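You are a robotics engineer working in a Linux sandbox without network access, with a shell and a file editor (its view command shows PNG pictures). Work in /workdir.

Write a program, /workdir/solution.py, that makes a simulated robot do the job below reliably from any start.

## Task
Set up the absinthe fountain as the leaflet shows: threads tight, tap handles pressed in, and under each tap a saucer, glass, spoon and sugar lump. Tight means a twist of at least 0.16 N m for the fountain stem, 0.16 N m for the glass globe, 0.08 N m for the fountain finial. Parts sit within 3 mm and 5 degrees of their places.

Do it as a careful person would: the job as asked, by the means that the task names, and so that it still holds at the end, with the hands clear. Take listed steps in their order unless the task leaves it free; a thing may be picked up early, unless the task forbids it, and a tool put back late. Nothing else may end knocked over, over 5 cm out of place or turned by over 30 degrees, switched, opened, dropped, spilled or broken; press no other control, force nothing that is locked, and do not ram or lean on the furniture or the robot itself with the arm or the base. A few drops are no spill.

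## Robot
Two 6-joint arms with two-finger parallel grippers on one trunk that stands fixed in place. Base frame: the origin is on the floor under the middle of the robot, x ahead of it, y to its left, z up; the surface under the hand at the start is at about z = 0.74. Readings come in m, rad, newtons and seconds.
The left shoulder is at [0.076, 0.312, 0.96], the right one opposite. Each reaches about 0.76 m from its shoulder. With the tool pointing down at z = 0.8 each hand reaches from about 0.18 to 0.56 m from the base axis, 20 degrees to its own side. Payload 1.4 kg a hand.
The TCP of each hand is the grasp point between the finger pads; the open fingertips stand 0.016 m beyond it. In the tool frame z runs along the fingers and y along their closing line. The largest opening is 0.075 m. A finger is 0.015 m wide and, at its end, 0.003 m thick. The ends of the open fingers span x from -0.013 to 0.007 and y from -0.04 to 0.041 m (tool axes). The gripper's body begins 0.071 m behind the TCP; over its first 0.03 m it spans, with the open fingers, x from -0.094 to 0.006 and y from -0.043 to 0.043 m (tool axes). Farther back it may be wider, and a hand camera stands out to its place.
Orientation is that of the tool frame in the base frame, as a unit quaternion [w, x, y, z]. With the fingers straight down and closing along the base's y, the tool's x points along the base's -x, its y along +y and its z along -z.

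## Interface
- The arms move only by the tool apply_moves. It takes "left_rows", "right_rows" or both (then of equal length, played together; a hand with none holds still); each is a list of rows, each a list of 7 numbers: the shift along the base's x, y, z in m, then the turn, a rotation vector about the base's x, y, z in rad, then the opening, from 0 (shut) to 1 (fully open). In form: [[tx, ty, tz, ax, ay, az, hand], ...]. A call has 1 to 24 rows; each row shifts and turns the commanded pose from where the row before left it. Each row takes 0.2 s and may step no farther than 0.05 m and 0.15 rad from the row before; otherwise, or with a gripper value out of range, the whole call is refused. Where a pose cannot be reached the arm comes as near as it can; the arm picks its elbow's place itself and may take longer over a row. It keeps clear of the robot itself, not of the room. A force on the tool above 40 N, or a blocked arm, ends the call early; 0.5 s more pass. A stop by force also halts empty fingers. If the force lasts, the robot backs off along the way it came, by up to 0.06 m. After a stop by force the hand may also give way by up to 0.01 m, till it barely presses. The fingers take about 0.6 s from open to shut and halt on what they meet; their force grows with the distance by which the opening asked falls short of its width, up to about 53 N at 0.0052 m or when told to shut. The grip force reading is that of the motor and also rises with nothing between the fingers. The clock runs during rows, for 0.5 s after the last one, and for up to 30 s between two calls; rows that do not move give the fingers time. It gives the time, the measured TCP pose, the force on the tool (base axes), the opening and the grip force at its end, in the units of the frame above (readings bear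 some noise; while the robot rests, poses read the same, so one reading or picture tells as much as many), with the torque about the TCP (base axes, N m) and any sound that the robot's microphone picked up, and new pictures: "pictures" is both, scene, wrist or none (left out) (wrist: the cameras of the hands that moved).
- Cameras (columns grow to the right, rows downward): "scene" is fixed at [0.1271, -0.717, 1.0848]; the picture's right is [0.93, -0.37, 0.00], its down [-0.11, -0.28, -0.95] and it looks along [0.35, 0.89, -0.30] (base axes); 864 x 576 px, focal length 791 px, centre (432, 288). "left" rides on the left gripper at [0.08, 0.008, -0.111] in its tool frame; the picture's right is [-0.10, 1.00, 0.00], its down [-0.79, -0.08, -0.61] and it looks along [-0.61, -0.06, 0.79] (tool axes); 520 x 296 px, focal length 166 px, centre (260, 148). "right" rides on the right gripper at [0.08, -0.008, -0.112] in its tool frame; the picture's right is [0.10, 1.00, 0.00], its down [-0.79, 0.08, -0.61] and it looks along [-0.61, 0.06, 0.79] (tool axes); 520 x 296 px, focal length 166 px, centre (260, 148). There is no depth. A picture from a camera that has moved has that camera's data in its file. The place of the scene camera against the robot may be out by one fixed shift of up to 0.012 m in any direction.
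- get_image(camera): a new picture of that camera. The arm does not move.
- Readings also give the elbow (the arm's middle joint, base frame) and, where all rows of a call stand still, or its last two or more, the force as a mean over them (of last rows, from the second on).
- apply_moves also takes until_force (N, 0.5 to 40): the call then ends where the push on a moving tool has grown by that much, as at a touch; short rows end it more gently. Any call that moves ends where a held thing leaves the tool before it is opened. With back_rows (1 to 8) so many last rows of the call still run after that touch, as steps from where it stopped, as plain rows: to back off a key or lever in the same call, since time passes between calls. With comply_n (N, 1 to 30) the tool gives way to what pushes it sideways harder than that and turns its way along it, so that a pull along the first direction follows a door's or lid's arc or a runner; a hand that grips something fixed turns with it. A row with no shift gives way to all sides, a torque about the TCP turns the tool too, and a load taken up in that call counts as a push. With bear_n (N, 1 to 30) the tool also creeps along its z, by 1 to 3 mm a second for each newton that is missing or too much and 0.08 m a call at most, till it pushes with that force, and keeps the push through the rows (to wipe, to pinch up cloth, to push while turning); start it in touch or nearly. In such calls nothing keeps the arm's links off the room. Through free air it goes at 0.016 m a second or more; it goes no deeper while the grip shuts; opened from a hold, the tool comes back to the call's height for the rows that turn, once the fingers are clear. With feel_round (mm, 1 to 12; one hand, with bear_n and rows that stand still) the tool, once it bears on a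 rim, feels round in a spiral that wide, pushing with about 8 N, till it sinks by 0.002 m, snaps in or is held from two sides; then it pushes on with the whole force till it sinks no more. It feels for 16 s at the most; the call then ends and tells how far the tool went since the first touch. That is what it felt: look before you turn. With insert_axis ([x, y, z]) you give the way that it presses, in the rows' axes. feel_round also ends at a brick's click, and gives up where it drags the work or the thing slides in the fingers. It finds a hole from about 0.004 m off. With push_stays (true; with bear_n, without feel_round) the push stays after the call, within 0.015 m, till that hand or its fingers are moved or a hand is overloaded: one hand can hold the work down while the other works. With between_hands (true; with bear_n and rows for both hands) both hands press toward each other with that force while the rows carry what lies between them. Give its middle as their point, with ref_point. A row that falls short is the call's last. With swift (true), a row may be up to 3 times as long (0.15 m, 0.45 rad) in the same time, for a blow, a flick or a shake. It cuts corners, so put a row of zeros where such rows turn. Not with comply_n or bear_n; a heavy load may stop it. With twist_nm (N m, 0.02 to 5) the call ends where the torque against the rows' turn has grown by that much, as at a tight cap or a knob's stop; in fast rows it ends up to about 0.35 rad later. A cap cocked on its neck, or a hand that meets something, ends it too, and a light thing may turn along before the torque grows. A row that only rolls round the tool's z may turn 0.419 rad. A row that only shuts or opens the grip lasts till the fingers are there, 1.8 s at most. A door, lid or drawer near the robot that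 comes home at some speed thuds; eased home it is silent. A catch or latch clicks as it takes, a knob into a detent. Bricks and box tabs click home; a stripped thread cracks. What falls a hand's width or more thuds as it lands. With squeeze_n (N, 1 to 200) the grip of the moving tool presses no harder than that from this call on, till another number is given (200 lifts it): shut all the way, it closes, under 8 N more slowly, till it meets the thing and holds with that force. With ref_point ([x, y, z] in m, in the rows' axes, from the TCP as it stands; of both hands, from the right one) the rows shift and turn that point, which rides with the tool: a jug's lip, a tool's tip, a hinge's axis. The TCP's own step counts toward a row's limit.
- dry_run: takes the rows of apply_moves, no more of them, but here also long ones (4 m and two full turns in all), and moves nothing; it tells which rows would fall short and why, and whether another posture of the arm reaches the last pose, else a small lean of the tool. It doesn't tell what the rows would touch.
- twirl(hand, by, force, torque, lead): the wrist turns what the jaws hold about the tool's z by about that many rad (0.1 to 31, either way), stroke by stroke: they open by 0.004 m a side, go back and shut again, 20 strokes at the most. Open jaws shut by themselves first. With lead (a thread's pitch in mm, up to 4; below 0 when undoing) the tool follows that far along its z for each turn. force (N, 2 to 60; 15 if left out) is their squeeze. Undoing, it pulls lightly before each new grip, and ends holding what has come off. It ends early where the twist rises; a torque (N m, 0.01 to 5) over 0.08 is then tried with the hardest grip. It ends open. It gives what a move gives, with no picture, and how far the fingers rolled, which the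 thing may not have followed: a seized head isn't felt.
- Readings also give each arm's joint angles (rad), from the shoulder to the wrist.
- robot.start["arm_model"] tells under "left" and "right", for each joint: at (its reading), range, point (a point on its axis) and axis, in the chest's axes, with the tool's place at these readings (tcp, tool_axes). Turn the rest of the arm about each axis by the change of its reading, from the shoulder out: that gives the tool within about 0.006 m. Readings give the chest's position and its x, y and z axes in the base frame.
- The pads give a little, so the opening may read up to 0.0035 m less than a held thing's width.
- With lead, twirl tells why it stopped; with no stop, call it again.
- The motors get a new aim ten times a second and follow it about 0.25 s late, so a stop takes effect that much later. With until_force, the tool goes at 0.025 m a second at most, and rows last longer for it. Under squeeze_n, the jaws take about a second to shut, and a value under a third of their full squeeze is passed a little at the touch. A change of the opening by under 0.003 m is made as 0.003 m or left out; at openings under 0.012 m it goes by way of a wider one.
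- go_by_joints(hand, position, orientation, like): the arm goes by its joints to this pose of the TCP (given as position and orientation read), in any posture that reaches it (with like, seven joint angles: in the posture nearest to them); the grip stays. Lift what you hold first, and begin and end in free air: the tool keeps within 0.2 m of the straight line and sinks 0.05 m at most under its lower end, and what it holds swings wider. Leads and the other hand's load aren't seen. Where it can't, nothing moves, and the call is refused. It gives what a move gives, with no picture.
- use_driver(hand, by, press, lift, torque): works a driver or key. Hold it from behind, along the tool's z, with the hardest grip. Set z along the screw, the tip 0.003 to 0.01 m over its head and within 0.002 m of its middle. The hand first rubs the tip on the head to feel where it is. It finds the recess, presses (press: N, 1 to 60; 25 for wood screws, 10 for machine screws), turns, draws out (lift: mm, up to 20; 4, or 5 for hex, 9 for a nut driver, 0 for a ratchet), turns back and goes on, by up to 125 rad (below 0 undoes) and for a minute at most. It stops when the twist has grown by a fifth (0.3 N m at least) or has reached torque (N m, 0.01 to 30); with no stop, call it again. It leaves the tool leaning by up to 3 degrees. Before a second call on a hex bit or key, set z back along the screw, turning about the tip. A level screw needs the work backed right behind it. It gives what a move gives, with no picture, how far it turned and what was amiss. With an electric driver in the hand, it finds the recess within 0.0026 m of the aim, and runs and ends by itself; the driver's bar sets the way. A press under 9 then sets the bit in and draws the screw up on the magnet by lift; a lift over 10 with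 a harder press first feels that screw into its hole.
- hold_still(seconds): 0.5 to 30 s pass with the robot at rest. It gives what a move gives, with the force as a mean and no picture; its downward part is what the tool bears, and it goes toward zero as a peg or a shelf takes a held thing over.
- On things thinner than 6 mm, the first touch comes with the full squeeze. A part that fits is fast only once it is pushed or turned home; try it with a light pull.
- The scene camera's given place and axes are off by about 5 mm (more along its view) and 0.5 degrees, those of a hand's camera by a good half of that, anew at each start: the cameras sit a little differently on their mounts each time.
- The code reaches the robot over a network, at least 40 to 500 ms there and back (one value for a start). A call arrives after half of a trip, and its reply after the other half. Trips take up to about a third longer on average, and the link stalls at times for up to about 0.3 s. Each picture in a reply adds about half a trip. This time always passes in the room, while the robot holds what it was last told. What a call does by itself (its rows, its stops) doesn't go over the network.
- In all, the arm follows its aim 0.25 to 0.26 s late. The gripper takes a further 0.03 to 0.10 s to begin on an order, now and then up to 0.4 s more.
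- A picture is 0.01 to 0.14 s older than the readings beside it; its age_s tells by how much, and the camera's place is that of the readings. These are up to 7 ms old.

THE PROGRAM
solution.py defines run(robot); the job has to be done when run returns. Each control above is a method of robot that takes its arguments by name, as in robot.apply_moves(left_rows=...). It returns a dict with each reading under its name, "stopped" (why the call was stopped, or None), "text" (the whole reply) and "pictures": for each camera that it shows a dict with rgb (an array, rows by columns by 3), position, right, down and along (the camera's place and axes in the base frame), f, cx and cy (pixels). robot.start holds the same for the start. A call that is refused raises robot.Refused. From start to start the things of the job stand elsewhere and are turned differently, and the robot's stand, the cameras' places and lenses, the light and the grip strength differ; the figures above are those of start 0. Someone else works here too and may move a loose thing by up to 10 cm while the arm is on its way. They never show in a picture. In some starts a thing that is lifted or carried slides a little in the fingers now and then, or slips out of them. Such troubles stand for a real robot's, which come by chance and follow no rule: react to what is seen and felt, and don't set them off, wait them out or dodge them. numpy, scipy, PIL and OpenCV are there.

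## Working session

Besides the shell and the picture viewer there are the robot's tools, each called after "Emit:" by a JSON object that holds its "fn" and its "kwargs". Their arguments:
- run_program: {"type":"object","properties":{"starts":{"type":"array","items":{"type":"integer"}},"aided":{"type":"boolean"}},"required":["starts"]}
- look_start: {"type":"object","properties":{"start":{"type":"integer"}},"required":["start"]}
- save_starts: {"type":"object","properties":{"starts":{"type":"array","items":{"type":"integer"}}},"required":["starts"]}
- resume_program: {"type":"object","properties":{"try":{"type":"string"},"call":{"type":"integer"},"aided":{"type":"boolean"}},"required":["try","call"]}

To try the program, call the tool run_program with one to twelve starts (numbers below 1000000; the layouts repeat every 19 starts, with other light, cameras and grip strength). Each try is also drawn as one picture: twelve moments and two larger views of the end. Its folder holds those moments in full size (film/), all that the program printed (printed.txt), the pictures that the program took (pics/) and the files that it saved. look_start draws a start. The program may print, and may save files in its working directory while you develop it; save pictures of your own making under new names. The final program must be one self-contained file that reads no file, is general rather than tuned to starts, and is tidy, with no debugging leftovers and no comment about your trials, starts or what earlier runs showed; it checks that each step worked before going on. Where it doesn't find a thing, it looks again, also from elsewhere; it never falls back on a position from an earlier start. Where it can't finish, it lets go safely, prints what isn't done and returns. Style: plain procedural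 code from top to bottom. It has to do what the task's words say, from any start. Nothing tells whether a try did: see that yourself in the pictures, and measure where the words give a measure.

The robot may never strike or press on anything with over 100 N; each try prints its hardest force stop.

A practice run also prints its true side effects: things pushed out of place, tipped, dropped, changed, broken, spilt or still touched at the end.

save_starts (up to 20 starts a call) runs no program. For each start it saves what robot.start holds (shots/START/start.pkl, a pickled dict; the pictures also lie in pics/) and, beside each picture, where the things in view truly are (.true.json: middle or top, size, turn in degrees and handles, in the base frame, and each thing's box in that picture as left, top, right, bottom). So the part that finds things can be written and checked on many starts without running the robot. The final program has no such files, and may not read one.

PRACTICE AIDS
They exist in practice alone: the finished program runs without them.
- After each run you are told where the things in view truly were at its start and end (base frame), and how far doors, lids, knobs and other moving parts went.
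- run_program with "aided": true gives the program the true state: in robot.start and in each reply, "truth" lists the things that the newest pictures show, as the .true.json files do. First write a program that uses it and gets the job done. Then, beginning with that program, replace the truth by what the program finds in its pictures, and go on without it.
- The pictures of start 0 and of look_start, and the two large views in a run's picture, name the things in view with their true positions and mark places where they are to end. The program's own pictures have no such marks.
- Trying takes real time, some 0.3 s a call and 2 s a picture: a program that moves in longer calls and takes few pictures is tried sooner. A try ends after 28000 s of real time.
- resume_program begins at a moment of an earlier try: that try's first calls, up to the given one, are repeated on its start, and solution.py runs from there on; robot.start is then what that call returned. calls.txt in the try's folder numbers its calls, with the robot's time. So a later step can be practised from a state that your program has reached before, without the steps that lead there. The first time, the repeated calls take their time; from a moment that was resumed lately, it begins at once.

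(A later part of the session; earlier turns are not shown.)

```bash
cd /workdir; cat src/handle.py | head -420
```

```text
SQUEEZE = {"stem": 60, "bar": 40, "washer": 6, "globe": 60, "glass": 40, "sugar": 6}
TWIST_GRIP = {"stem": 1.4, "globe": 0.47, "finial": 1.0}


def joints_for(hand, T):
    q, reach = solve(hand, T)
    if np.min(reach) < -0.03:
        raise Trouble(f"a pose is out of the {hand} arm's reach")
    return q


def set_fingers(hand, opening, **options):
    send(hand, [aimed(hand)] * 3, opening, **options)


def withdraw(hand, opening, shifts):
    """Opens the fingers and draws them straight away."""
    T = tool(hand)
    set_fingers(hand, opening)
    follow(hand, solve(hand, shifted(T, shifts))[0], 0.3)


def get_clear(hand, opening=0.0):
    """Draws an empty hand out of a tight place."""
    if not S.held[hand] and (opening or clearance(hand, joints(hand), partner=False)[0] < 0.006):
        find_aim(hand)
        opening = min(max(opening, gap(hand) + 0.008), MAX_GAP)
        way = way_out(hand, tool(hand), opening)
        withdraw(hand, opening, way.shifts if way else np.outer((0.02, 0.04), unit(0.3 * up() - tool(hand)[:3, 2])))


def give_up_grip(thing, hand, grip, way, why):
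    """Backs away from a thing, which is then to be looked for anew and taken another way."""
    S.failures.append(thing.pose @ grip.frame)
    withdraw(hand, grip.opening, way.empty)
    lose(family(thing)[-1], why)


def reach_round(thing, hand, grip, way, from_afar=True):
    """Brings the open fingers round a thing, looking at it anew on the way there."""
    park(other(hand))
    thing.pose, S.gap[hand], views = way.place, grip.opening, []
    back = -(way.place @ grip.frame)[:3, 2]
    shifts = way.empty[-1] + np.array([0.05 * (back + up()), 0.07 * up(), 0.07 * back, 0.03 * (back + up())])
    q, reach = solve(hand, shifted(way.place @ grip.frame, shifts))
    for shift in [*shifts[(reach > 0) & (clearance(hand, q) > 0.02) & from_afar][:1], way.empty[-1]]:
        travel(hand, joints_for(hand, shifted(thing.pose @ grip.frame, shift)))
        views.append(look(hand))
        check_neighbours(thing, views[-1:])
        check_place(thing, views)
        if norm(carry(thing.pose, grip.contact) - carry(way.place, grip.contact)) > 0.008 or difference(thing.shape, way.place, thing.pose)[1] > 0.12:
            raise Trouble(f"the {thing.name} lies otherwise than was thought")
    settle(hand, joints_for(hand, shifted(thing.pose @ grip.frame, way.empty[-1])), tolerance=0.0015)
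    stopped = follow(hand, joints_for(hand, shifted(thing.pose @ grip.frame, np.r_[way.empty[::-1], [np.zeros(3)]])), 0.3)
    goal = joints_for(hand, thing.pose @ grip.frame)
    if stopped or not settle(hand, goal, tolerance=0.0015) and norm((tool(hand) - fk(hand, goal))[:3, 3]) > 0.004:
        give_up_grip(thing, hand, grip, way, "could not be reached")
    check_place(thing, views + [snap(hand)], 0.002)
    settle(hand, joints_for(hand, thing.pose @ grip.frame))


def has_hold(hand, width):
    return max(0.9 * width - 0.005, 0.4 * width) < gap(hand) < 1.1 * width + 0.004


def grasp(thing, move):
    hand, grip = move.hand, move.grip
    reach_round(thing, hand, grip, move.start)
    set_fingers(hand, 0, squeeze_n=SQUEEZE.get(thing.kind, 30))
    log("  shut, expected %.1f" % (grip.width * 1000), felt(hand))  # dev
    if not has_hold(hand, grip.width):
        give_up_grip(thing, hand, grip, move.start, "was not between the fingers")
    grip.width, thing.home = gap(hand), thing.pose if thing.home is None else thing.home
    thing.in_hand = inv(tool(hand)) @ thing.pose
    thing.in_hand[1, 3] -= carry(thing.in_hand, grip.contact)[1]
    thing.hand, thing.grip, thing.planned, S.held[hand] = hand, grip, move.end, thing
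    thing.parent, thing.done, thing.sought = None, False, False


def pick(thing, move):
    grasp(thing, move)
    T = tool(move.hand)
    follow(move.hand, solve(move.hand, shifted(T, move.start.loaded))[0], 0.3)
    check_hold(thing, [look(move.hand)])
    if has_slid(thing, move.start):
        S.failures.append(T)


def over(thing, place, heights):
    """Joint angles that hold a thing at heights over a place."""
    return joints_for(thing.hand, shifted(place, np.multiply.outer(heights, up())) @ inv(thing.in_hand))


def height_over(thing, place):
    return (world_pose(thing)[:3, 3] - place[:3, 3]) @ up()


def lower(thing, place, height, tolerance=0.0008):
    """Brings a held thing's foot straight up or down, and then precisely, to a height over a place; tells whether it met nothing."""
    follow(thing.hand, over(thing, place, np.linspace(height_over(thing, place), height, 5)[1:]), 0.25)
    return settle(thing.hand, over(thing, place, height), thing.in_hand[:3, 3], tolerance)


def lift_off(thing, way):
    """Lifts a thing that is still held near its place straight up to the top of its way down."""
    top = way.loaded[-1] @ up()
    rise = min(top + 0.004 - height_over(thing, way.place), top + 0.03)
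    if thing.hand and rise > 0 and norm(horizontal(middle(thing) - way.origin)) < 0.1:
        follow(thing.hand, solve(thing.hand, shifted(tool(thing.hand), np.outer(np.linspace(0, rise, 8)[1:], up())))[0], 0.25)


def creep(thing, place, bottom):
    """Lowers a held thing in short, corrected steps till it is down at a height over a place or rests on something.

    It gives how far aside its foot was at the last free step.
    """
    top = height_over(thing, place)
    heights = np.linspace(top, bottom - 0.003, max(int((top - bottom) / 0.0017), 0) + 4)
    goals, foot = over(thing, place, heights), world_pose(thing)[:3, 3] - place[:3, 3]
    for last, goal, height in zip(goals, goals[1:], heights[1:]):
        free = height_over(thing, place)
        nudge(thing.hand, goal, thing.in_hand[:3, 3], goal - last)
        if height_over(thing, place) < free - 0.001:
            foot = world_pose(thing)[:3, 3] - place[:3, 3]
        if not bottom < height_over(thing, place) < height + 0.0035 or norm(horizontal(held_back(thing.hand, thing.in_hand[:3, 3]))) > 0.011:
            break
    return horizontal(foot)


def touch_down(thing, place):
    """Feels at what height a held thing meets its place, and centres it there; gives the place at that height.

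    The arm gives way at a slant as it hands over a weight, so a heavy thing is set down anew till it lands in the middle.
    """
    creep(thing, place, -0.003)
    log("  crept", (world_pose(thing)[:3, 3] - place[:3, 3]) * 1000, felt(thing.hand))  # dev
    place = shifted(place, min(height_over(thing, place), 0.003) * up())
    q, weight = over(thing, place, 0.0), 9.81 * thing.shape.mass * (thing.shape.mass > 0.1)
    J = jacobian(thing.hand, q, place[:3, 3])[3:]
    slant = J / STIFFNESS @ J[2]
    lead = 0.0012 * horizontal(slant) / slant[2] * (weight > 0)
    for _ in range(4):
        lower(thing, shifted(place, lead), 0.0012, 0.0006)
        log("  centred", (world_pose(thing)[:3, 3] - place[:3, 3]) * 1000, felt(thing.hand))  # dev
        if weight:
            follow(thing.hand, q, 0.25, weight, carry(place, thing.shape.weight_at))
        miss = horizontal(world_pose(thing)[:3, 3] - place[:3, 3])
        log("  landed", miss * 1000)  # dev
        if norm(miss) < 0.001:
            break
        lead -= 0.6 * miss * (weight > 0)
    return place


def feel_in(thing, place, mouth):
    """Dabs a held thing on the likeliest spots round its place till it sinks past the mouth; gives the place as it was felt, or None."""
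    spots = 0.0013 * rng.normal(size=(400, 2)) @ S.table[:3, :2].T
    odds, spot = np.ones(len(spots)), np.zeros(3)
    for _ in range(7):
        aside = spot + creep(thing, shifted(place, spot), mouth - 0.003)
        log("  dab", spot * 1000, aside * 1000, "h %.1f mouth %.1f" % (height_over(thing, place) * 1000, mouth * 1000), felt(thing.hand))  # dev
        if height_over(thing, place) < mouth - 0.0025:
            return shifted(place, (spot + aside * (thing.grip.contact[2] < 0.06)) / 2)
        odds *= 0.15 + 0.85 * ramp(norm(spots - aside, axis=1), 0.0007, 0.0016)
        spot = spots[((norm(spots - spots[:, None], axis=2) < 0.001) @ odds).argmax()]
        lower(thing, shifted(place, spot), height_over(thing, place) + 0.003)
    return None


def slide_to(thing, place, height, push=0.0):
    """Moves a held thing straight down to a height over a place, if need be under a push; tells whether it got there."""
    if height_over(thing, place) > height + 0.002:
        q = over(thing, place, np.linspace(height_over(thing, place), height, 4)[1:])
        follow(thing.hand, q, 0.25, push, place[:3, 3])
        if push:
            follow(thing.hand, q[-1], 0.25)
        log("  at %.1f push %.1f" % (height * 1000, push), (world_pose(thing)[:3, 3] - place[:3, 3]) * 1000, felt(thing.hand))  # dev
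    return height_over(thing, place) < height + 0.0035 + 0.1 * height


def insert(thing, place, mouth):
    """Takes a held thing from just over the mouth down to its place; gives that place as it was felt."""
    felt_place, guided = feel_in(thing, place, mouth), thing.grip.contact[2] < 0.06
    for height in [*np.arange(mouth - 0.018, 0.004, -0.025), 0]:
        if felt_place is None:
            break
        down = slide_to(thing, felt_place, height)
        if guided:
            felt_place = shifted(felt_place, 0.7 * horizontal(world_pose(thing)[:3, 3] - felt_place[:3, 3]))
            down = down or slide_to(thing, felt_place, height, 1.5 + 9.81 * thing.shape.mass)
        if not down:
            felt_place = feel_in(thing, felt_place, height_over(thing, place))
    if felt_place is None:
        raise Trouble(f"the {thing.name} did not go in")
    return felt_place


def release(thing, place, way, drop=None):
    """Leaves a held thing at its place; unless it is to drop the last bit, the weight of a heavy one is handed over before the fingers open."""
    hand, q = thing.hand, over(thing, place, drop or 0.0)
    let_go(thing)
    if thing.shape.mass > 0.1 and drop:
        send(hand, [motor_aim(hand, q)] * 2, thing.grip.opening)
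    elif thing.shape.mass > 0.1:
        follow(hand, q, 0.25)
        log("  handed", (carry(tool(hand), thing.in_hand[:3, 3]) - place[:3, 3]) * 1000, felt(hand))  # dev
    thing.pose = place
    withdraw(hand, thing.grip.opening, way.empty)


def has_slid(thing, way, leeway=1.0):
    """Whether a held thing sits otherwise in the fingers than it did when its way was planned."""
    shift, turn = difference(thing.shape, way.in_hand, thing.in_hand)
    return shift > 0.008 * leeway or turn > 0.12 * leeway


def approach(thing, where):
    """How a held thing gets from here to a site, with a clear path to the top of its way down; or None."""
    park(other(thing.hand))
    way = landing(thing, where)
    if not way and norm(thing.planned.origin - where.origin) < 0.002 and not has_slid(thing, thing.planned, 0.5):
        way = thing.planned
    if way:
        way.path = plan_route(thing.hand, over(thing, way.place, way.loaded[-1] @ up()), 0.027)
    return way if way and way.path is not None else None


def check_carried(thing, way, views):
    check_hold(thing, views)
    if has_slid(thing, way):
        raise Trouble(f"the {thing.name} moved in the fingers")


def put_down(thing, way):
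    hand = thing.hand
    go(hand, way.path, 0.8)
    views = [look(hand)]
    check_carried(thing, way, views)
    check_neighbours(thing, views)
    lower(thing, way.place, 0.0005, 0.0012)
    release(thing, way.place, way)
    thing.pose = shifted(thing.pose, ((way.origin - way.place[:3, 3]) @ up()) * up())
    check_place(thing, [look(hand)], 0.004)


def let_down(hand):
    """Lowers what a hand holds till it rests on something, and lets go of it there."""
    for _ in range(60):
        T = tool(hand)
        if not S.held[hand] or held_back(hand, np.zeros(3))[2] < -0.008:
            break
        send(hand, [motor_aim(hand, solve(hand, shifted(T, -depth * up()))[0]) for depth in (0.004, 0.008, 0.012)])
    if S.held[hand]:
        let_go(S.held[hand])
    get_clear(hand)


def post_helper(thing, way, point, parent, eye):
    """Brings the other hand's camera to where it sees a point across the view from an eye; tells whether it could."""
    hand, helper = thing.hand, other(thing.hand)
    T = way.place @ inv(thing.in_hand)
    facing = solve(hand, shifted(T, np.array([np.zeros(3), way.empty[-1]])))[0]
    add_thing("seated", thing.shape, way.place)
    goal = viewpoint(helper, point, 0.35, [eye - point, point - eye], [parent.name, "seated"], facing=facing)
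    del S.things["seated"]
    path = None if goal is None else plan_route(helper, goal, 0.02)
    if path is not None:
        go(helper, path)
        send(helper, [aimed(helper)])
    return path is not None


def side_views(thing, way, parent):
    """Pictures of a held thing's foot and its seat, by the other hand from two sides and by its own."""
    views = [snap(thing.hand)]
    for _ in range(2):
        point, eye = way.place[:3, 3] + 0.005 * up(), views[-1].pose[:3, 3]
        if post_helper(thing, way, point, parent, point + horizontal(eye - point)):
            views.append(snap(other(thing.hand)))
    return views[1:] + [snap(thing.hand)]


def align(thing, parent, views):
    """Fits a held thing and what it is to go on together, starting from several heights."""
    pairs = [(holding(thing), resting(parent)) for _ in range(3)]
    for (carried, base), lift in zip(pairs, (0, 0.003, -0.003)):
        carried.place = carried.start @ pose(p=lift * EZ)
        fit([carried, base], views, (0.005, 0.003, 0.002, 0.001, 0.0005, 0.0003), 0.0015)
    carried, base = max(pairs, key=lambda pair: pair[0].support + pair[1].support)
    note("align", thing, carried, views); note("align", parent, base, views)  # dev
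    if not borne_out(parent, base):
        lose(family(parent)[-1], "is not where it was")
    thing.in_hand = carried.place
    shift_thing(parent, base.place)


def fit_on_seat(thing, start, views, coarse):
    """Fits a thing and what it sits on together."""
    placed = guess(thing.shape, start, doubt(start, 0.003, 0.003, 0.04, 0.08, up()), [thing.name])
    placed.base = resting(thing.parent, 0.001 if thing.parent.parent else 0.003)
    fit([placed, placed.base], views, (0.008, 0.006, 0.004, 0.002, 0.001, 0.0005, 0.0003)[0 if coarse else 2:], 0.0012)
    note("inspect", thing, placed, views); note("inspect", thing.parent, placed.base, views)  # dev
    placed.seen = placed.counts.max(initial=0) >= 15 and placed.support > SEAT_SUPPORT.get(thing.kind, 0.22)
    placed.found, seat = thing.parent.pose @ inv(placed.base.place) @ placed.place, thing.parent.pose @ thing.seat
    waist = thing.shape.centre[2] * EZ * (thing.kind != "guard")
    placed.off, placed.turned = carry(placed.found, waist) - carry(seat, waist), difference(thing.shape, seat, placed.found)[1]
    if thing.kind == "handle":
        placed.turned = max(placed.turned, 1.7 * abs(bar_skew(thing.parent, placed.base.place)))
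    log("  off", placed.off * 1000, "%.1f deg" % (placed.turned * 57.3))  # dev
    return placed


def inspect(thing, views):
    """Fits a thing that has been left on its seat, from more sides if in doubt; gives how far it is off sideways and upward (m), and turned (rad)."""
    placed = fit_on_seat(thing, thing.pose, views, False)
    if not placed.seen or norm(placed.off) > 0.0018 or placed.turned > 0.04 or FITTINGS[thing.kind].drop and len(views) < 4:
        skip = [t.name for t in S.things.values() if t in family(thing) or thing in family(t)]
        views = views[-3:] + (find_bar(thing.parent) if thing.kind == "handle" else glance(middle(thing), 3, skip=skip))
        placed = fit_on_seat(thing, thing.pose, views, not placed.seen)
    if placed.support < 0.36 and not thing.fast:
        turned = fit_on_seat(thing, seat_scan(thing, views, 0.012), views, False)
        placed = turned if turned.seen and turned.support > max(1.3 * placed.support, 0.27) else placed
    if not placed.seen:
        stays = borne_out(thing.parent, placed.base)
        if stays and thing.fast:
            return np.zeros(3), 0.0, 0.0
        if not thing.fast and (stays or not thing.parent.parent):
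            thing.parent, thing.done = None, False
        lose(family(thing)[-1], "is not where it was put")
    shift_thing(thing, placed.found)
    return horizontal(placed.off), placed.off @ up(), placed.turned


def press(thing, place):
    """Pushes a held thing home, harder each time, till it is heard to snap in; the push is taken off again within the same move."""
    hand, q = thing.hand, over(thing, place, 0.0)
    for force in FITTINGS[thing.kind].push * np.array([0.7, 0.85, 1]):
        force = most_push(hand, q, force, place[:3, 3], MAX_BRIEF_LAG)
        stopped = send(hand, [motor_aim(hand, q, share * force, place[:3, 3]) for share in np.interp(np.arange(1, 25), [0, 10, 15, 24], [0, 1, 1, 0.05])])
        log("  press %.1f" % force, (world_pose(thing)[:3, 3] - place[:3, 3]) * 1000, felt(hand))  # dev
        if thing.fast or stopped or height_over(thing, place) > 0.007:
            break
    if not thing.fast:
        raise Trouble(f"the {thing.name} did not snap in")


def bar_skew(bar, place):
    """By what angle the tap bar at a place is turned from the line of the plinth."""
    off = inv(bar.parent.pose @ bar.seat) @ place
    return np.arctan(off[1, 0] / off[0, 0])


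def square_bar(bar, handle, place, way):
    """Turns the tap bar into line by a handle that is held fast in it, and gives the handle's new place.

    The push that this takes grows slowly, and is taken off again so that the hand does not spring aside as it opens.
    """
    hand, here, push = handle.hand, world_pose(handle), 0.0
    turn = turn_about(bar.pose[:3, 3], -bar_skew(bar, bar.pose) * up())
    shift_thing(bar, turn @ bar.pose)
    place, way.empty, sideways = turn @ place, way.empty @ turn[:3, :3].T, bar.pose[:3, 1]
    spin = turn_about(here[:3, 3], rotvec(place[:3, :3] @ here[:3, :3].T) @ up() * up())
    q = joints_for(hand, shifted(spin @ tool(hand), horizontal((place - here)[:3, 3])))
    lever = sideways @ jacobian(hand, q, place[:3, 3])[3:]
    follow(hand, q, 0.25, 0.5, place[:3, 3])
    for _ in range(14):
        miss = (place - world_pose(handle))[:3, 3] @ sideways
        if abs(miss) < 0.0008:
            break
        push = np.clip(push + (miss + 0.0006 * np.sign(miss)) / (lever / STIFFNESS @ lever), -4, 4)
        send(hand, [motor_aim(hand, q, 0.5, place[:3, 3]) + push * lever / STIFFNESS] * 2)
    follow(hand, joints(hand), 0.25)
    log("  squared", np.degrees(rotvec(turn[:3, :3])), "push %.1f" % push, _, (world_pose(handle) - place)[:3, 3] * 1000, felt(hand))  # dev
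    return place


def straighten(handle):
    """Takes hold of a handle that is fast in the tap bar once more, and turns it and the bar into line; gives the hand that did it."""
    bar, skip = handle.parent, [t.name for t in family(handle.parent)]
    here = site(handle.shape, handle.pose, 0.002, skip)
    there = site(handle.shape, turn_about(bar.pose[:3, 3], -bar_skew(bar, bar.pose) * up()) @ handle.pose, 0.002, skip)
    move = direct_move(handle, here, there, {hand: hold_costs(hand, handle, there) for hand in HANDS})
    if move is None:
        return []
    log("===== straighten", told(move))  # dev
    grasp(handle, move)
    place = min(like_places(handle.shape, bar.pose @ handle.seat), key=lambda place: norm(place - handle.pose))
    release(handle, square_bar(bar, handle, place, move.start), move.start)
    handle.parent = bar
    return [move.hand]


def start_thread(thing, place):
    """Turns a held part onto its thread under a light push, and makes sure that a pull no longer lifts it; gives where it then stands."""
    hand, foot = thing.hand, place[:3, 3]
    places = place @ pose(axis_turn(2, -np.linspace(0, FITTINGS[thing.kind].start, 9)))
    q = joints_for(hand, places @ inv(thing.in_hand))
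    follow(hand, q, 0.3, 5 + 9.81 * thing.shape.mass, foot)
    low = height_over(thing, place)
    log("  turned", (world_pose(thing)[:3, 3] - place[:3, 3]) * 1000, felt(hand))  # dev
    follow(hand, q[-1], 0.25, -3.5, foot)
    log("  pulled", (world_pose(thing)[:3, 3] - place[:3, 3]) * 1000, felt(hand))  # dev
    if height_over(thing, place) > low + 0.003:
        raise Trouble(f"the {thing.name} did not catch its thread")
    return places


def twist_on(thing, hand):
    """The twist with which a thing resists a clockwise turn; a high one is the mean of three readings."""
    twists = []
    while len(twists) < (3 if sum(twists) > 0.07 else 1):
        if twists:
            send(hand, [aimed(hand)])
        twists.append((S.now[hand + "_moment"] + np.cross(tool(hand)[:3, 3] - thing.pose[:3, 3], S.now[hand + "_force"])) @ up())
    return np.mean(twists)


def tighten(thing):
    """Screws a started part down, stroke by stroke, till it has twice stood firm against well over the twist that it needs.
```

```bash
cd /workdir; sed -n 420,500p src/handle.py; cat src/job.py src/seats.py src/survey.py
```

```text
    The fingers squeeze so lightly that they slip before the work is moved.
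    """
    how, stroke = FITTINGS[thing.kind], turning_grip(thing, FITTINGS[thing.kind].bear)
    hand, grip, twists, firm = stroke.hand, stroke.grip, [], 0
    log("===== tighten", thing.name, hand, "c%.1f" % stroke.cost, grip.contact * 1000, len(stroke.angles), "pitch %.0f" % np.degrees(np.arcsin(-grip.frame[2, 2])))  # dev
    reach_round(thing, hand, grip, stroke)
    seat = thing.parent.pose @ thing.seat
    for _ in range(int(50 / stroke.angles[-1])):
        slips = (np.array(twists) > 0.12).sum()
        set_fingers(hand, 0, squeeze_n=min(TWIST_GRIP[thing.kind] / grip.width * 1.06 ** min(slips, 8), 60))
        if not has_hold(hand, grip.width):
            break
        sink = np.clip(0.0002 * stroke.angles, 0, max(height_over(thing, seat), 0))
        q = joints_for(hand, thing.pose @ pose(axis_turn(2, -stroke.angles), -np.outer(sink, EZ)) @ grip.frame)
        for first in range(1, len(q), 2):
            last = min(first + 1, len(q) - 1)
            follow(hand, q[first:last + 1], 0.8, how.bear, thing.pose[:3, 3])
            twists.append(twist_on(thing, hand))
            firm += twists[-1] > 1.25 * how.thread + np.clip(np.median(twists), 0, 0.05)
            if firm == 2:
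                break
        log("  stroke", " ".join("%.2f" % t for t in twists[-(last + 1) // 2:]), (tool(hand)[:3, 3] - fk(hand, q[last])[:3, 3]) * 1000, felt(hand))  # dev
        follow(hand, q[last], 0.25)
        thing.pose = shifted(thing.pose, -sink[last] * up())
        if thing.kind == "finial":
            shift_thing(thing.parent, shifted(thing.parent.pose, horizontal((tool(hand) - fk(hand, q[last]))[:3, 3])))
        set_fingers(hand, grip.opening)
        follow(hand, joints_for(hand, thing.pose @ pose(axis_turn(2, -stroke.angles[last::-1])) @ grip.frame), 0.9)
        if firm == 2:
            break
        settle(hand, joints_for(hand, thing.pose @ grip.frame), tolerance=0.0015, tries=2)
    withdraw(hand, grip.opening, stroke.empty)
    if firm < 2:
        raise Trouble(f"the {thing.name} did not come tight")
    thing.fast = True
    return [hand]


def line_up(thing, parent, way, views, height, carried=False):
    """Centres a held thing by sight at a height over its seat, and gives the seat's place."""
    before = parent.pose
    if carried or abs(gap(thing.hand) - thing.grip.width) > 0.0006:
        check_carried(thing, way, views)
    align(thing, parent, views)
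    way.place = parent.pose @ inv(before) @ way.place
    settle(thing.hand, over(thing, way.place, height_over(thing, way.place)), thing.in_hand[:3, 3], 0.002)
    if not lower(thing, way.place, height, 0.0006) and height_over(thing, way.place) > height + 0.003:
        raise Trouble(f"the {thing.name} met something over its seat")
    return way.place


def mount(thing, parent, way):
    """Carries a held thing over its seat, lines it up by sight, and leaves it there; gives the hands that can see it."""
    how, hand, mouth = FITTINGS[thing.kind], thing.hand, way.loaded[-1] @ up() - 0.012
    go(hand, way.path, 0.8)
    eye = carry(tool(hand), S.mount[hand][:3, 3])
    hands = [hand] + [other(hand)] * post_helper(thing, way, way.place[:3, 3] + (mouth + 0.004) * up(), parent, eye)
    line_up(thing, parent, way, [snap(each) for each in hands], mouth + 0.004, True)
    place = line_up(thing, parent, way, [snap(each) for each in hands], mouth + 0.0029)
    if how.feels:
        place = insert(thing, place, mouth)
    if how.drop:
        lower(thing, way.place, how.drop)
        place = line_up(thing, parent, way, side_views(thing, way, parent), how.drop)
        log("  hover", (world_pose(thing)[:3, 3] - place[:3, 3]) * 1000, felt(hand))  # dev
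    elif not how.feels:
        place = touch_down(thing, place)
    if how.push:
        press(thing, shifted(place, -how.stop * up()))
        place = square_bar(parent, thing, shifted(way.place, -how.stop * up()), way)
    if how.start:
        park(other(hand))
        places = start_thread(thing, place)
        place, way.empty = places[-1], way.empty @ (places[-1] @ inv(place))[:3, :3].T
    release(thing, place, way, how.drop)
    return hands
STEPS = [("stem", "plinth", at(z=20)), ("bar", "stem", at(z=210)), ("washer", "bar", at(z=18.4)), ("globe", "bar", at(z=21.4)),
         ("handle 1", "bar", at(86, 0, 8.7)), ("handle 2", "bar", at(-86, 0, 8.7)), ("guard", "globe", at(z=20.5)),
         ("finial", "lid", at(z=28)), ("lid", "globe", at(z=132.4)),
         ("saucer 1", "plinth", at(118, 0, 15)), ("saucer 2", "plinth", at(-118, 0, 15)),
         ("glass 1", "saucer 1", at(z=4.5)), ("glass 2", "saucer 2", at(z=4.5)),
         ("spoon 1", "glass 1", at(z=126, turn=(0, 0, 90))), ("spoon 2", "glass 2", at(z=126, turn=(0, 0, 90))),
         ("sugar 1", "spoon 1", at(z=2)), ("sugar 2", "spoon 2", at(z=2))]
STOCK = ["plinth", "leaflet", "saucer 1", "saucer 2", "holder", "bar", "bar stand", "rack", "washer", "washer stand", "lid", "stem", "dish",
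         "finial", "handle 1", "handle 2", "spoon 1", "spoon 2", "globe", "glass 1", "glass 2", "guard", "sugar 1", "sugar 2"]


def take_stock(views):
    """Finds the table and everything on it; what the pictures do not show counts as lost."""
    S.table, S.things = pose(p=TABLE_Z * EZ), {}
    find_table(views)
    for name in STOCK:
        kind, low, high = name.rstrip(" 12"), -TABLE_HALF - 0.02, TABLE_HALF + 0.02
        if kind == "sugar" and not S.things["dish"].lost:
            low, high = carry(inv(S.table), middle(S.things["dish"]))[:2] + np.array([[-0.03], [0.03]])
        result = search(kind, views, low, high)
        thing = add_thing(name, SHAPES[kind], result.place if result else S.table)
        thing.lost = thing.absent = not result or result.score < 0.15
        thing.misses = 4 * thing.lost
        log("  stock", name, "%.2f" % (result.score if result else 0), carry(inv(S.table), middle(thing)) * 1000)  # dev
        if kind in ("plinth", "dish"):
            level_table(views)
    S.fields.clear()
    add_thing("room", SURROUNDINGS, S.table)
    plinth = S.things["plinth"]
    plinth.pose = min(like_places(plinth.shape, plinth.pose), key=lambda place: place[1, 0])


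def aside(thing, goal=None, away=None, lean=0.0):
    """Free spots for a thing, the likeliest first: on its way to a goal, or away from a point that is to be cleared."""
    spots = free_spots(thing, lean)
    cost = 4 * norm(spots[:, :3, 3] - middle(thing), axis=1) + 2 * (spots[:, 2, 2] < 0.9) + rng.exponential(0.3, len(spots))
    cost += 10 * (norm(spots[:, :2, 3] - S.things["plinth"].pose[:2, 3], axis=1) < 0.25)
    if goal:
        cost += np.minimum(promise(thing, spots, {hand: hold_costs(hand, thing, goal) for hand in HANDS}), 8)
    if away is not None:
        cost += 10 * (norm(spots[:, :2, 3] - away[:2], axis=1) < 0.22)
    if thing.hand:
        T = spots[:, None] @ like_places(thing.shape, np.eye(4)) @ inv(thing.in_hand)
        low = over_table(thing.hand, T.reshape(-1, 4, 4), np.full(T[..., 0, 0].size, thing.grip.opening)).reshape(T.shape[:2]) < 0
        cost += 20 * ((solve(thing.hand, T)[1] < 0.05) | low).all(1)
    else:
        here = site(thing.shape, thing.pose, count=36)
        cost += np.minimum(promise(thing, spots, {hand: hold_costs(hand, thing, here) for hand in HANDS}), 30)
    spots = list(spots[np.argsort(cost)[:25]])
    if thing.kind in ("spoon", "washer", "bar") and thing.home is not None and norm(thing.home[:3, 3] - thing.pose[:3, 3]) > 0.1:
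        spots.insert(0, thing.home)
    return [spot_site(thing, spot) for spot in spots]


def spot_for(thing, goal=None):
    """A spot at which a held thing can be put down with the grip as it is, and the way there."""
    for lean in (0.0, 0.3, 0.6, 0.9):
        for spot in aside(thing, goal, lean=lean):
            way = approach(thing, spot)
            if way:
                log("===== aside", thing.name, way.place[:3, 3] * 1000, lean)  # dev
                return spot, way
    raise Trouble(f"there is no spot to put the {thing.name} down")


def blocker_of(thing):
    """The loose part without which the hands get at a thing best, or None."""
    here, gains = site(thing.shape, thing.pose, count=36), {}
    near = [t for t in S.things.values() if t.kind in HOLDS and t is not thing and not t.parent and norm(middle(t) - middle(thing)) < 0.22]
    for each in near:
        each.absent = True
        gains[each.name] = sum(np.exp(-hold_costs(hand, thing, here)[0] / 3).sum() for hand in HANDS) * (1 + middle(each)[2] - middle(thing)[2])
        each.absent = False
    return max(near, key=lambda each: gains[each.name], default=None)


def fetch(thing, goal):
    """Picks a thing up, or first what lies on it or in the way; gives the spot that this is to be carried to, if not to the goal."""
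    burden = max((t for t in S.things.values() if thing in family(t)[1:]), key=lambda t: len(family(t)), default=None)
    move = None
    for _ in range(0 if burden else 3):
        move = plan_move(thing, goal) or move
        if move and (move.site is goal or move.onward):
            break
        del S.grips[thing.name, thing.kind], thing.onward[:]
    if move is None:
        blocker = burden or blocker_of(thing)
        moves = (plan_move(blocker, spot, 0) for spot in aside(blocker, away=middle(thing))[:3]) if blocker else ()
        move = next(filter(None, moves), None)
        if move is None:
            S.grips.clear()
            lose(thing, "cannot be gripped")
        thing = blocker
    log("=====", thing.name, told(move), "final" if move.site is goal else "stop")  # dev
    pick(thing, move)
    thing.onward = thing.onward + move.onward
    return None if move.site is goal else move.site


def check_seat(thing, views, leeway):
    """Makes sure by sight that a thing sits at its place, on its own seat and in the whole."""
    parent, how = thing.parent, FITTINGS[thing.kind]
    aside_by, above, turned = inspect(thing, views)
    thing.off = (parent.off + aside_by) * bool(how.drop or not how.feels)
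    faults = [norm(aside_by) / (0.002 if how.drop else 0.0025), norm(thing.off) / 0.0026, abs(above) / 0.003, turned / how.turn]
    worst = 0 if how.thread else faults[-1] if thing.fast else max(faults)
    if worst > leeway or how.push and not thing.fast:
        thing.parent, thing.done, thing.faults = parent if thing.fast else None, False, thing.faults + 1
        thing.lead = thing.lead - (aside_by + parent.off / 2) / 2 * bool(how.drop and norm(aside_by) < 0.005)
        raise Trouble(f"the {thing.name} sits off its place")
    shift_thing(thing, shifted(parent.pose @ thing.seat, aside_by))
    thing.done, thing.amiss = True, worst > 1.65


def recover(thing, parent, seat):
    """Looks for whatever has been lost; a thing that was lost near its seat is first looked for on it."""
    near = norm(horizontal(thing.pose[:3, 3] - (parent.pose @ seat)[:3, 3])) < 0.04
    if thing.lost and near and not (thing.sought or thing.parent or family(parent)[-1].lost):
        thing.parent, thing.seat, thing.pose = parent, seat, parent.pose @ seat
        thing.sought, thing.lost, thing.absent = True, False, False
        inspect(thing, [])
        thing.sought, thing.faults = False, thing.faults + 3
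    for each in list(S.things.values()):
        needed = each is thing or each in family(parent)
        if each.lost or each.absent and needed:
            relocate(each)
        if each.absent and needed:
            raise Impasse(f"the {each.name} cannot be found")


def advance(thing, parent, seat, plan):
    """Takes the next step that brings a thing onto its seat."""
    held, how, hands = S.held["left"] or S.held["right"], FITTINGS[thing.kind], []
    for hand in HANDS if plan.upset else ():
        get_clear(hand)
    plan.upset = False
    recover(thing, parent, seat)
    if thing.parent and how.push and thing.fast:
        hands = straighten(thing)
    if thing.parent is None:
        goal = seat_site(thing, parent, inv(parent.pose) @ shifted(parent.pose @ seat, thing.lead - parent.off / 2))
        if held is None:
            plan.stop = fetch(thing, goal)
            return
        way = approach(held, plan.stop or goal) if (plan.stop or held is thing) and held.grip.faults < 3 else None
        if way is None:
            (plan.stop, way), held.grip.faults = spot_for(held, goal if held is thing else None), 0
        try:
            if plan.stop:
                put_down(held, way)
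                return
            hands = mount(thing, parent, way)
        except Trouble:
            held.grip.faults += 1
            S.failures += [way.place @ inv(held.in_hand)] * (held.grip.faults > 1)
            lift_off(held, way)
            raise
        thing.parent, thing.seat = parent, seat
        if not how.thread:
            rest = min(like_places(thing.shape, parent.pose @ seat), key=lambda place: norm(place - thing.pose))
            thing.pose = shifted(rest, horizontal(thing.pose[:3, 3] - rest[:3, 3]))
    if how.thread and not thing.fast:
        checkpoint(thing.name + "_started")  # dev
        hands = tighten(thing)
    if thing.kind == "finial":
        thing.done, parent.kind, parent.shape = True, "crowned lid", SHAPES["crowned lid"]
        del S.things[thing.name]
    else:
        check_seat(thing, [look(hand) for hand in hands], 1 + 0.07 * thing.faults)


def install(name, parent_name, seat):
    thing, parent, plan = S.things[name], S.things[parent_name], Bag(stop=None, upset=False, troubles=0)
    for _ in range(40):
        try:
            advance(thing, parent, seat, plan)
        except MISHAPS as trouble:
            log("TROUBLE", trouble if isinstance(trouble, Trouble) else traceback.format_exc())  # dev
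            plan.upset, plan.troubles = True, plan.troubles + 1
            if plan.troubles > 10:
                raise
        if thing.done:
            checkpoint(name.replace(" ", ""))  # dev
            return
    raise Trouble(f"the {name} could not be brought to its place")


def undone():
    return [step for step in STEPS if step[0] in S.things and not S.things[step[0]].done]


def review():
    """Looks the taps and the place settings over once more; a part that has been shifted counts as not done."""
    for names in (["handle 1", "handle 2"], *([f"{kind} {number}" for kind in ("saucer", "glass", "spoon", "sugar")] for number in "12")):
        things = [S.things[name] for name in names]
        try:
            views = find_bar(S.things["bar"]) if things[0].fast else glance(middle(things[1]) + 0.03 * up(), 4, skip=names)
            for thing in things:
                check_seat(thing, views, FITTINGS[thing.kind].leeway + 0.07 * thing.faults)
        except Trouble as trouble:
            log("REVIEW", trouble)  # dev
            for thing in things:
                thing.done &= not family(thing)[-1].lost


def leave():
    """Puts down what the hands still hold, and takes them clear of the work."""
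    for hand in HANDS:
        try:
            if S.held[hand]:
                put_down(S.held[hand], spot_for(S.held[hand])[1])
        except MISHAPS:
            let_down(hand)
    for hand in HANDS:
        try:
            get_clear(hand)
            park(hand)
        except MISHAPS as trouble:
            print(f"The {hand} hand is not at rest: {trouble}.")


def run(robot):
    begin(robot)
    try:
        take_stock(survey())
        for _ in range(3):
            while undone():
                install(*undone()[0])
            review()
            if not undone():
                break
    except (Impasse, *MISHAPS) as trouble:
        print(f"Stopped: {trouble}.")
    leave()
    missing = [step[0] for step in (undone() if "plinth" in S.things else STEPS)] + [t.name for t in S.things.values() if t.done and t.amiss]
    print("Not done: " + ", ".join(missing) + "." if missing else "The fountain is set up.")
def fitting(mouth, stop=0, slack=((0, 0),), thread=0.0, start=0.0, bear=1.0, push=0.0, feels=True, drop=None, turn=0.06, leeway=1.65):
    """How a part meets its seat, in mm over it: where it first engages and how far it goes down freely.

    Slack lists tilts (rad) and further heights at which it may be let go. Thread is the twist (N m) that it needs, start the turn (rad)
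    after which it stands by itself, and bear the push (N) that keeps the work still while it is turned. Push is the force (N) that presses
    it home, a part that feels has to find a hole or a pin, drop is the height at which a part that nothing guides is centred and let go,
    turn is how askew (rad) it may sit, and leeway how much more is let pass at the last look, when redoing it has become a risk.
    """
    return Bag(mouth=mouth / 1000, stop=stop / 1000, slack=[(tilt, lift / 1000) for tilt, lift in slack], thread=thread, start=start,
               bear=bear, push=push, feels=feels, drop=drop and drop / 1000, turn=turn, leeway=leeway)


FITTINGS = {
    "stem": fitting(13, 5, thread=0.16, start=1.0),
    "bar": fitting(30, turn=0.04),
    "washer": fitting(11.6, slack=((0, 1), (0, 3), (0, 5))),
    "globe": fitting(8.6, 4, thread=0.16, start=1.0),
    "handle": fitting(13.7, 4, push=23, turn=0.052, leeway=1.2),
    "guard": fitting(119.5, slack=((0, 2), (0, 4), (0, 7), (0, 10)), drop=0.5),
    "finial": fitting(8.6, 4.5, thread=0.08, bear=19),
    "crowned lid": fitting(7.6),
    "saucer": fitting(5, slack=((0, 0), (0, 2)), feels=False),
    "glass": fitting(14, feels=False, drop=2.5, leeway=1.55),
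    "spoon": fitting(0, feels=False, drop=1.2, leeway=1.4),
    "sugar": fitting(0, slack=((0, 0), (0.2, 1), (-0.2, 1)), feels=False, drop=1.2, leeway=1.15),
}


def family(thing):
    """A thing and all that it is mounted on."""
    return [thing] + family(thing.parent) if thing else []


def seat_site(thing, parent, seat):
    how = FITTINGS[thing.kind]
    skip = tuple(t.name for t in family(parent) + [t for t in S.things.values() if t.parent is parent and t.kind in ("washer", "guard")])
    return site(thing.shape, shifted(parent.pose @ seat, how.stop * up()), how.mouth - how.stop + 0.012, skip, how.start, how.slack, how.push)
TABLE_Z = 0.74
SURVEY = {
    "left": [(0.32, 0.40, 0.93, 10, 100, 10), (0.34, 0.50, 0.95, -50, 90, -40), (0.42, 0.61, 0.95, -30, 50, -30),
             (0.40, 0.68, 0.94, 30, 70, 20), (0.45, 0.58, 0.94, 40, 60, -20), (0.32, 0.58, 1.15, 10, 50, 60),
             (0.38, 0.56, 0.93, -10, 40, -10), (0.30, 0.49, 0.93, -10, 55, -70), (0.45, 0.30, 0.93, 30, 45, -40),
             (0.45, 0.33, 0.93, -60, 90, 50), (0.45, 0.11, 0.93, -60, 45, 20), (0.35, 0.11, 0.93, 0, 65, -10),
             (0.35, 0.19, 1.15, 0, 50, 50), (0.36, 0.15, 0.93, 40, 35, 70), (0.42, 0.10, 0.93, -60, 90, -50)],
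    "right": [(0.34, -0.35, 0.95, 90, 85, 60), (0.40, -0.38, 0.93, 60, 40, 20), (0.45, -0.28, 0.93, 70, 95, -50),
              (0.41, -0.01, 1.15, 50, 55, -100), (0.39, 0.11, 0.93, 60, 75, -70), (0.43, 0.15, 1.05, 20, 35, -50),
              (0.38, 0.10, 0.93, 60, 40, -100), (0.40, -0.02, 0.93, 40, 70, 20), (0.29, 0.01, 0.95, -40, 90, -30),
              (0.37, 0.11, 0.93, 50, 75, 50), (0.36, -0.03, 0.95, 10, 45, 70), (0.40, -0.20, 0.93, 50, 40, 60),
              (0.46, -0.10, 0.93, 0, 62, 0), (0.46, -0.26, 0.93, 0, 62, 0), (0.33, -0.22, 0.93, 0, 85, 0)]}


def rest_joints(hand):
    return solve(hand, pose(aim(rad(35) * SIDE[hand], rad(75)), (0.27, 0.47 * SIDE[hand], 1.03)))[0]


def park(hand):
    if np.abs(joints(hand) - rest_joints(hand)).max() > 0.1:
        travel(hand, rest_joints(hand))


def begin(robot):
    S.robot, S.now, S.things, S.fields, S.adrift = robot, robot.start, {}, {}, set()
    for hand in HANDS:
        S.offset[hand], S.flex[hand], S.mount[hand] = np.zeros(6), USUAL_FLEX.copy(), nominal_mount(hand)
        S.held[hand], S.sag[hand], S.gap[hand], S.aim[hand] = None, np.zeros(6), gap(hand), fk(hand, read_joints(hand))
    add_thing("table", shape(block((150, -1500, 0), (1500, 1500, 1000 * TABLE_Z), GREY)), np.eye(4))
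    add_thing("unknown", shape(block((200, -1500, 700), (1500, 1500, 885), GREY), block((560, -1500, 700), (1500, 1500, 1020), GREY)), np.eye(4))


def survey():
    """Looks over the table from many sides and calibrates both arms from those pictures."""
    views = []
    park("right")
    for hand in HANDS:
        for k, (x, y, z, *angles) in enumerate(SURVEY[hand]):
            S.gap[hand] = MAX_GAP * (k % 2)
            travel(hand, solve(hand, pose(aim(*rad(angles)), (x, y, z)))[0], 1.05, 0.012)
            send(hand, [aimed(hand)] * 2)
            views.append(snap(hand))
            describe(views[-1])
        park(hand)
    calibrate(views, match_views(views))
    return views
```

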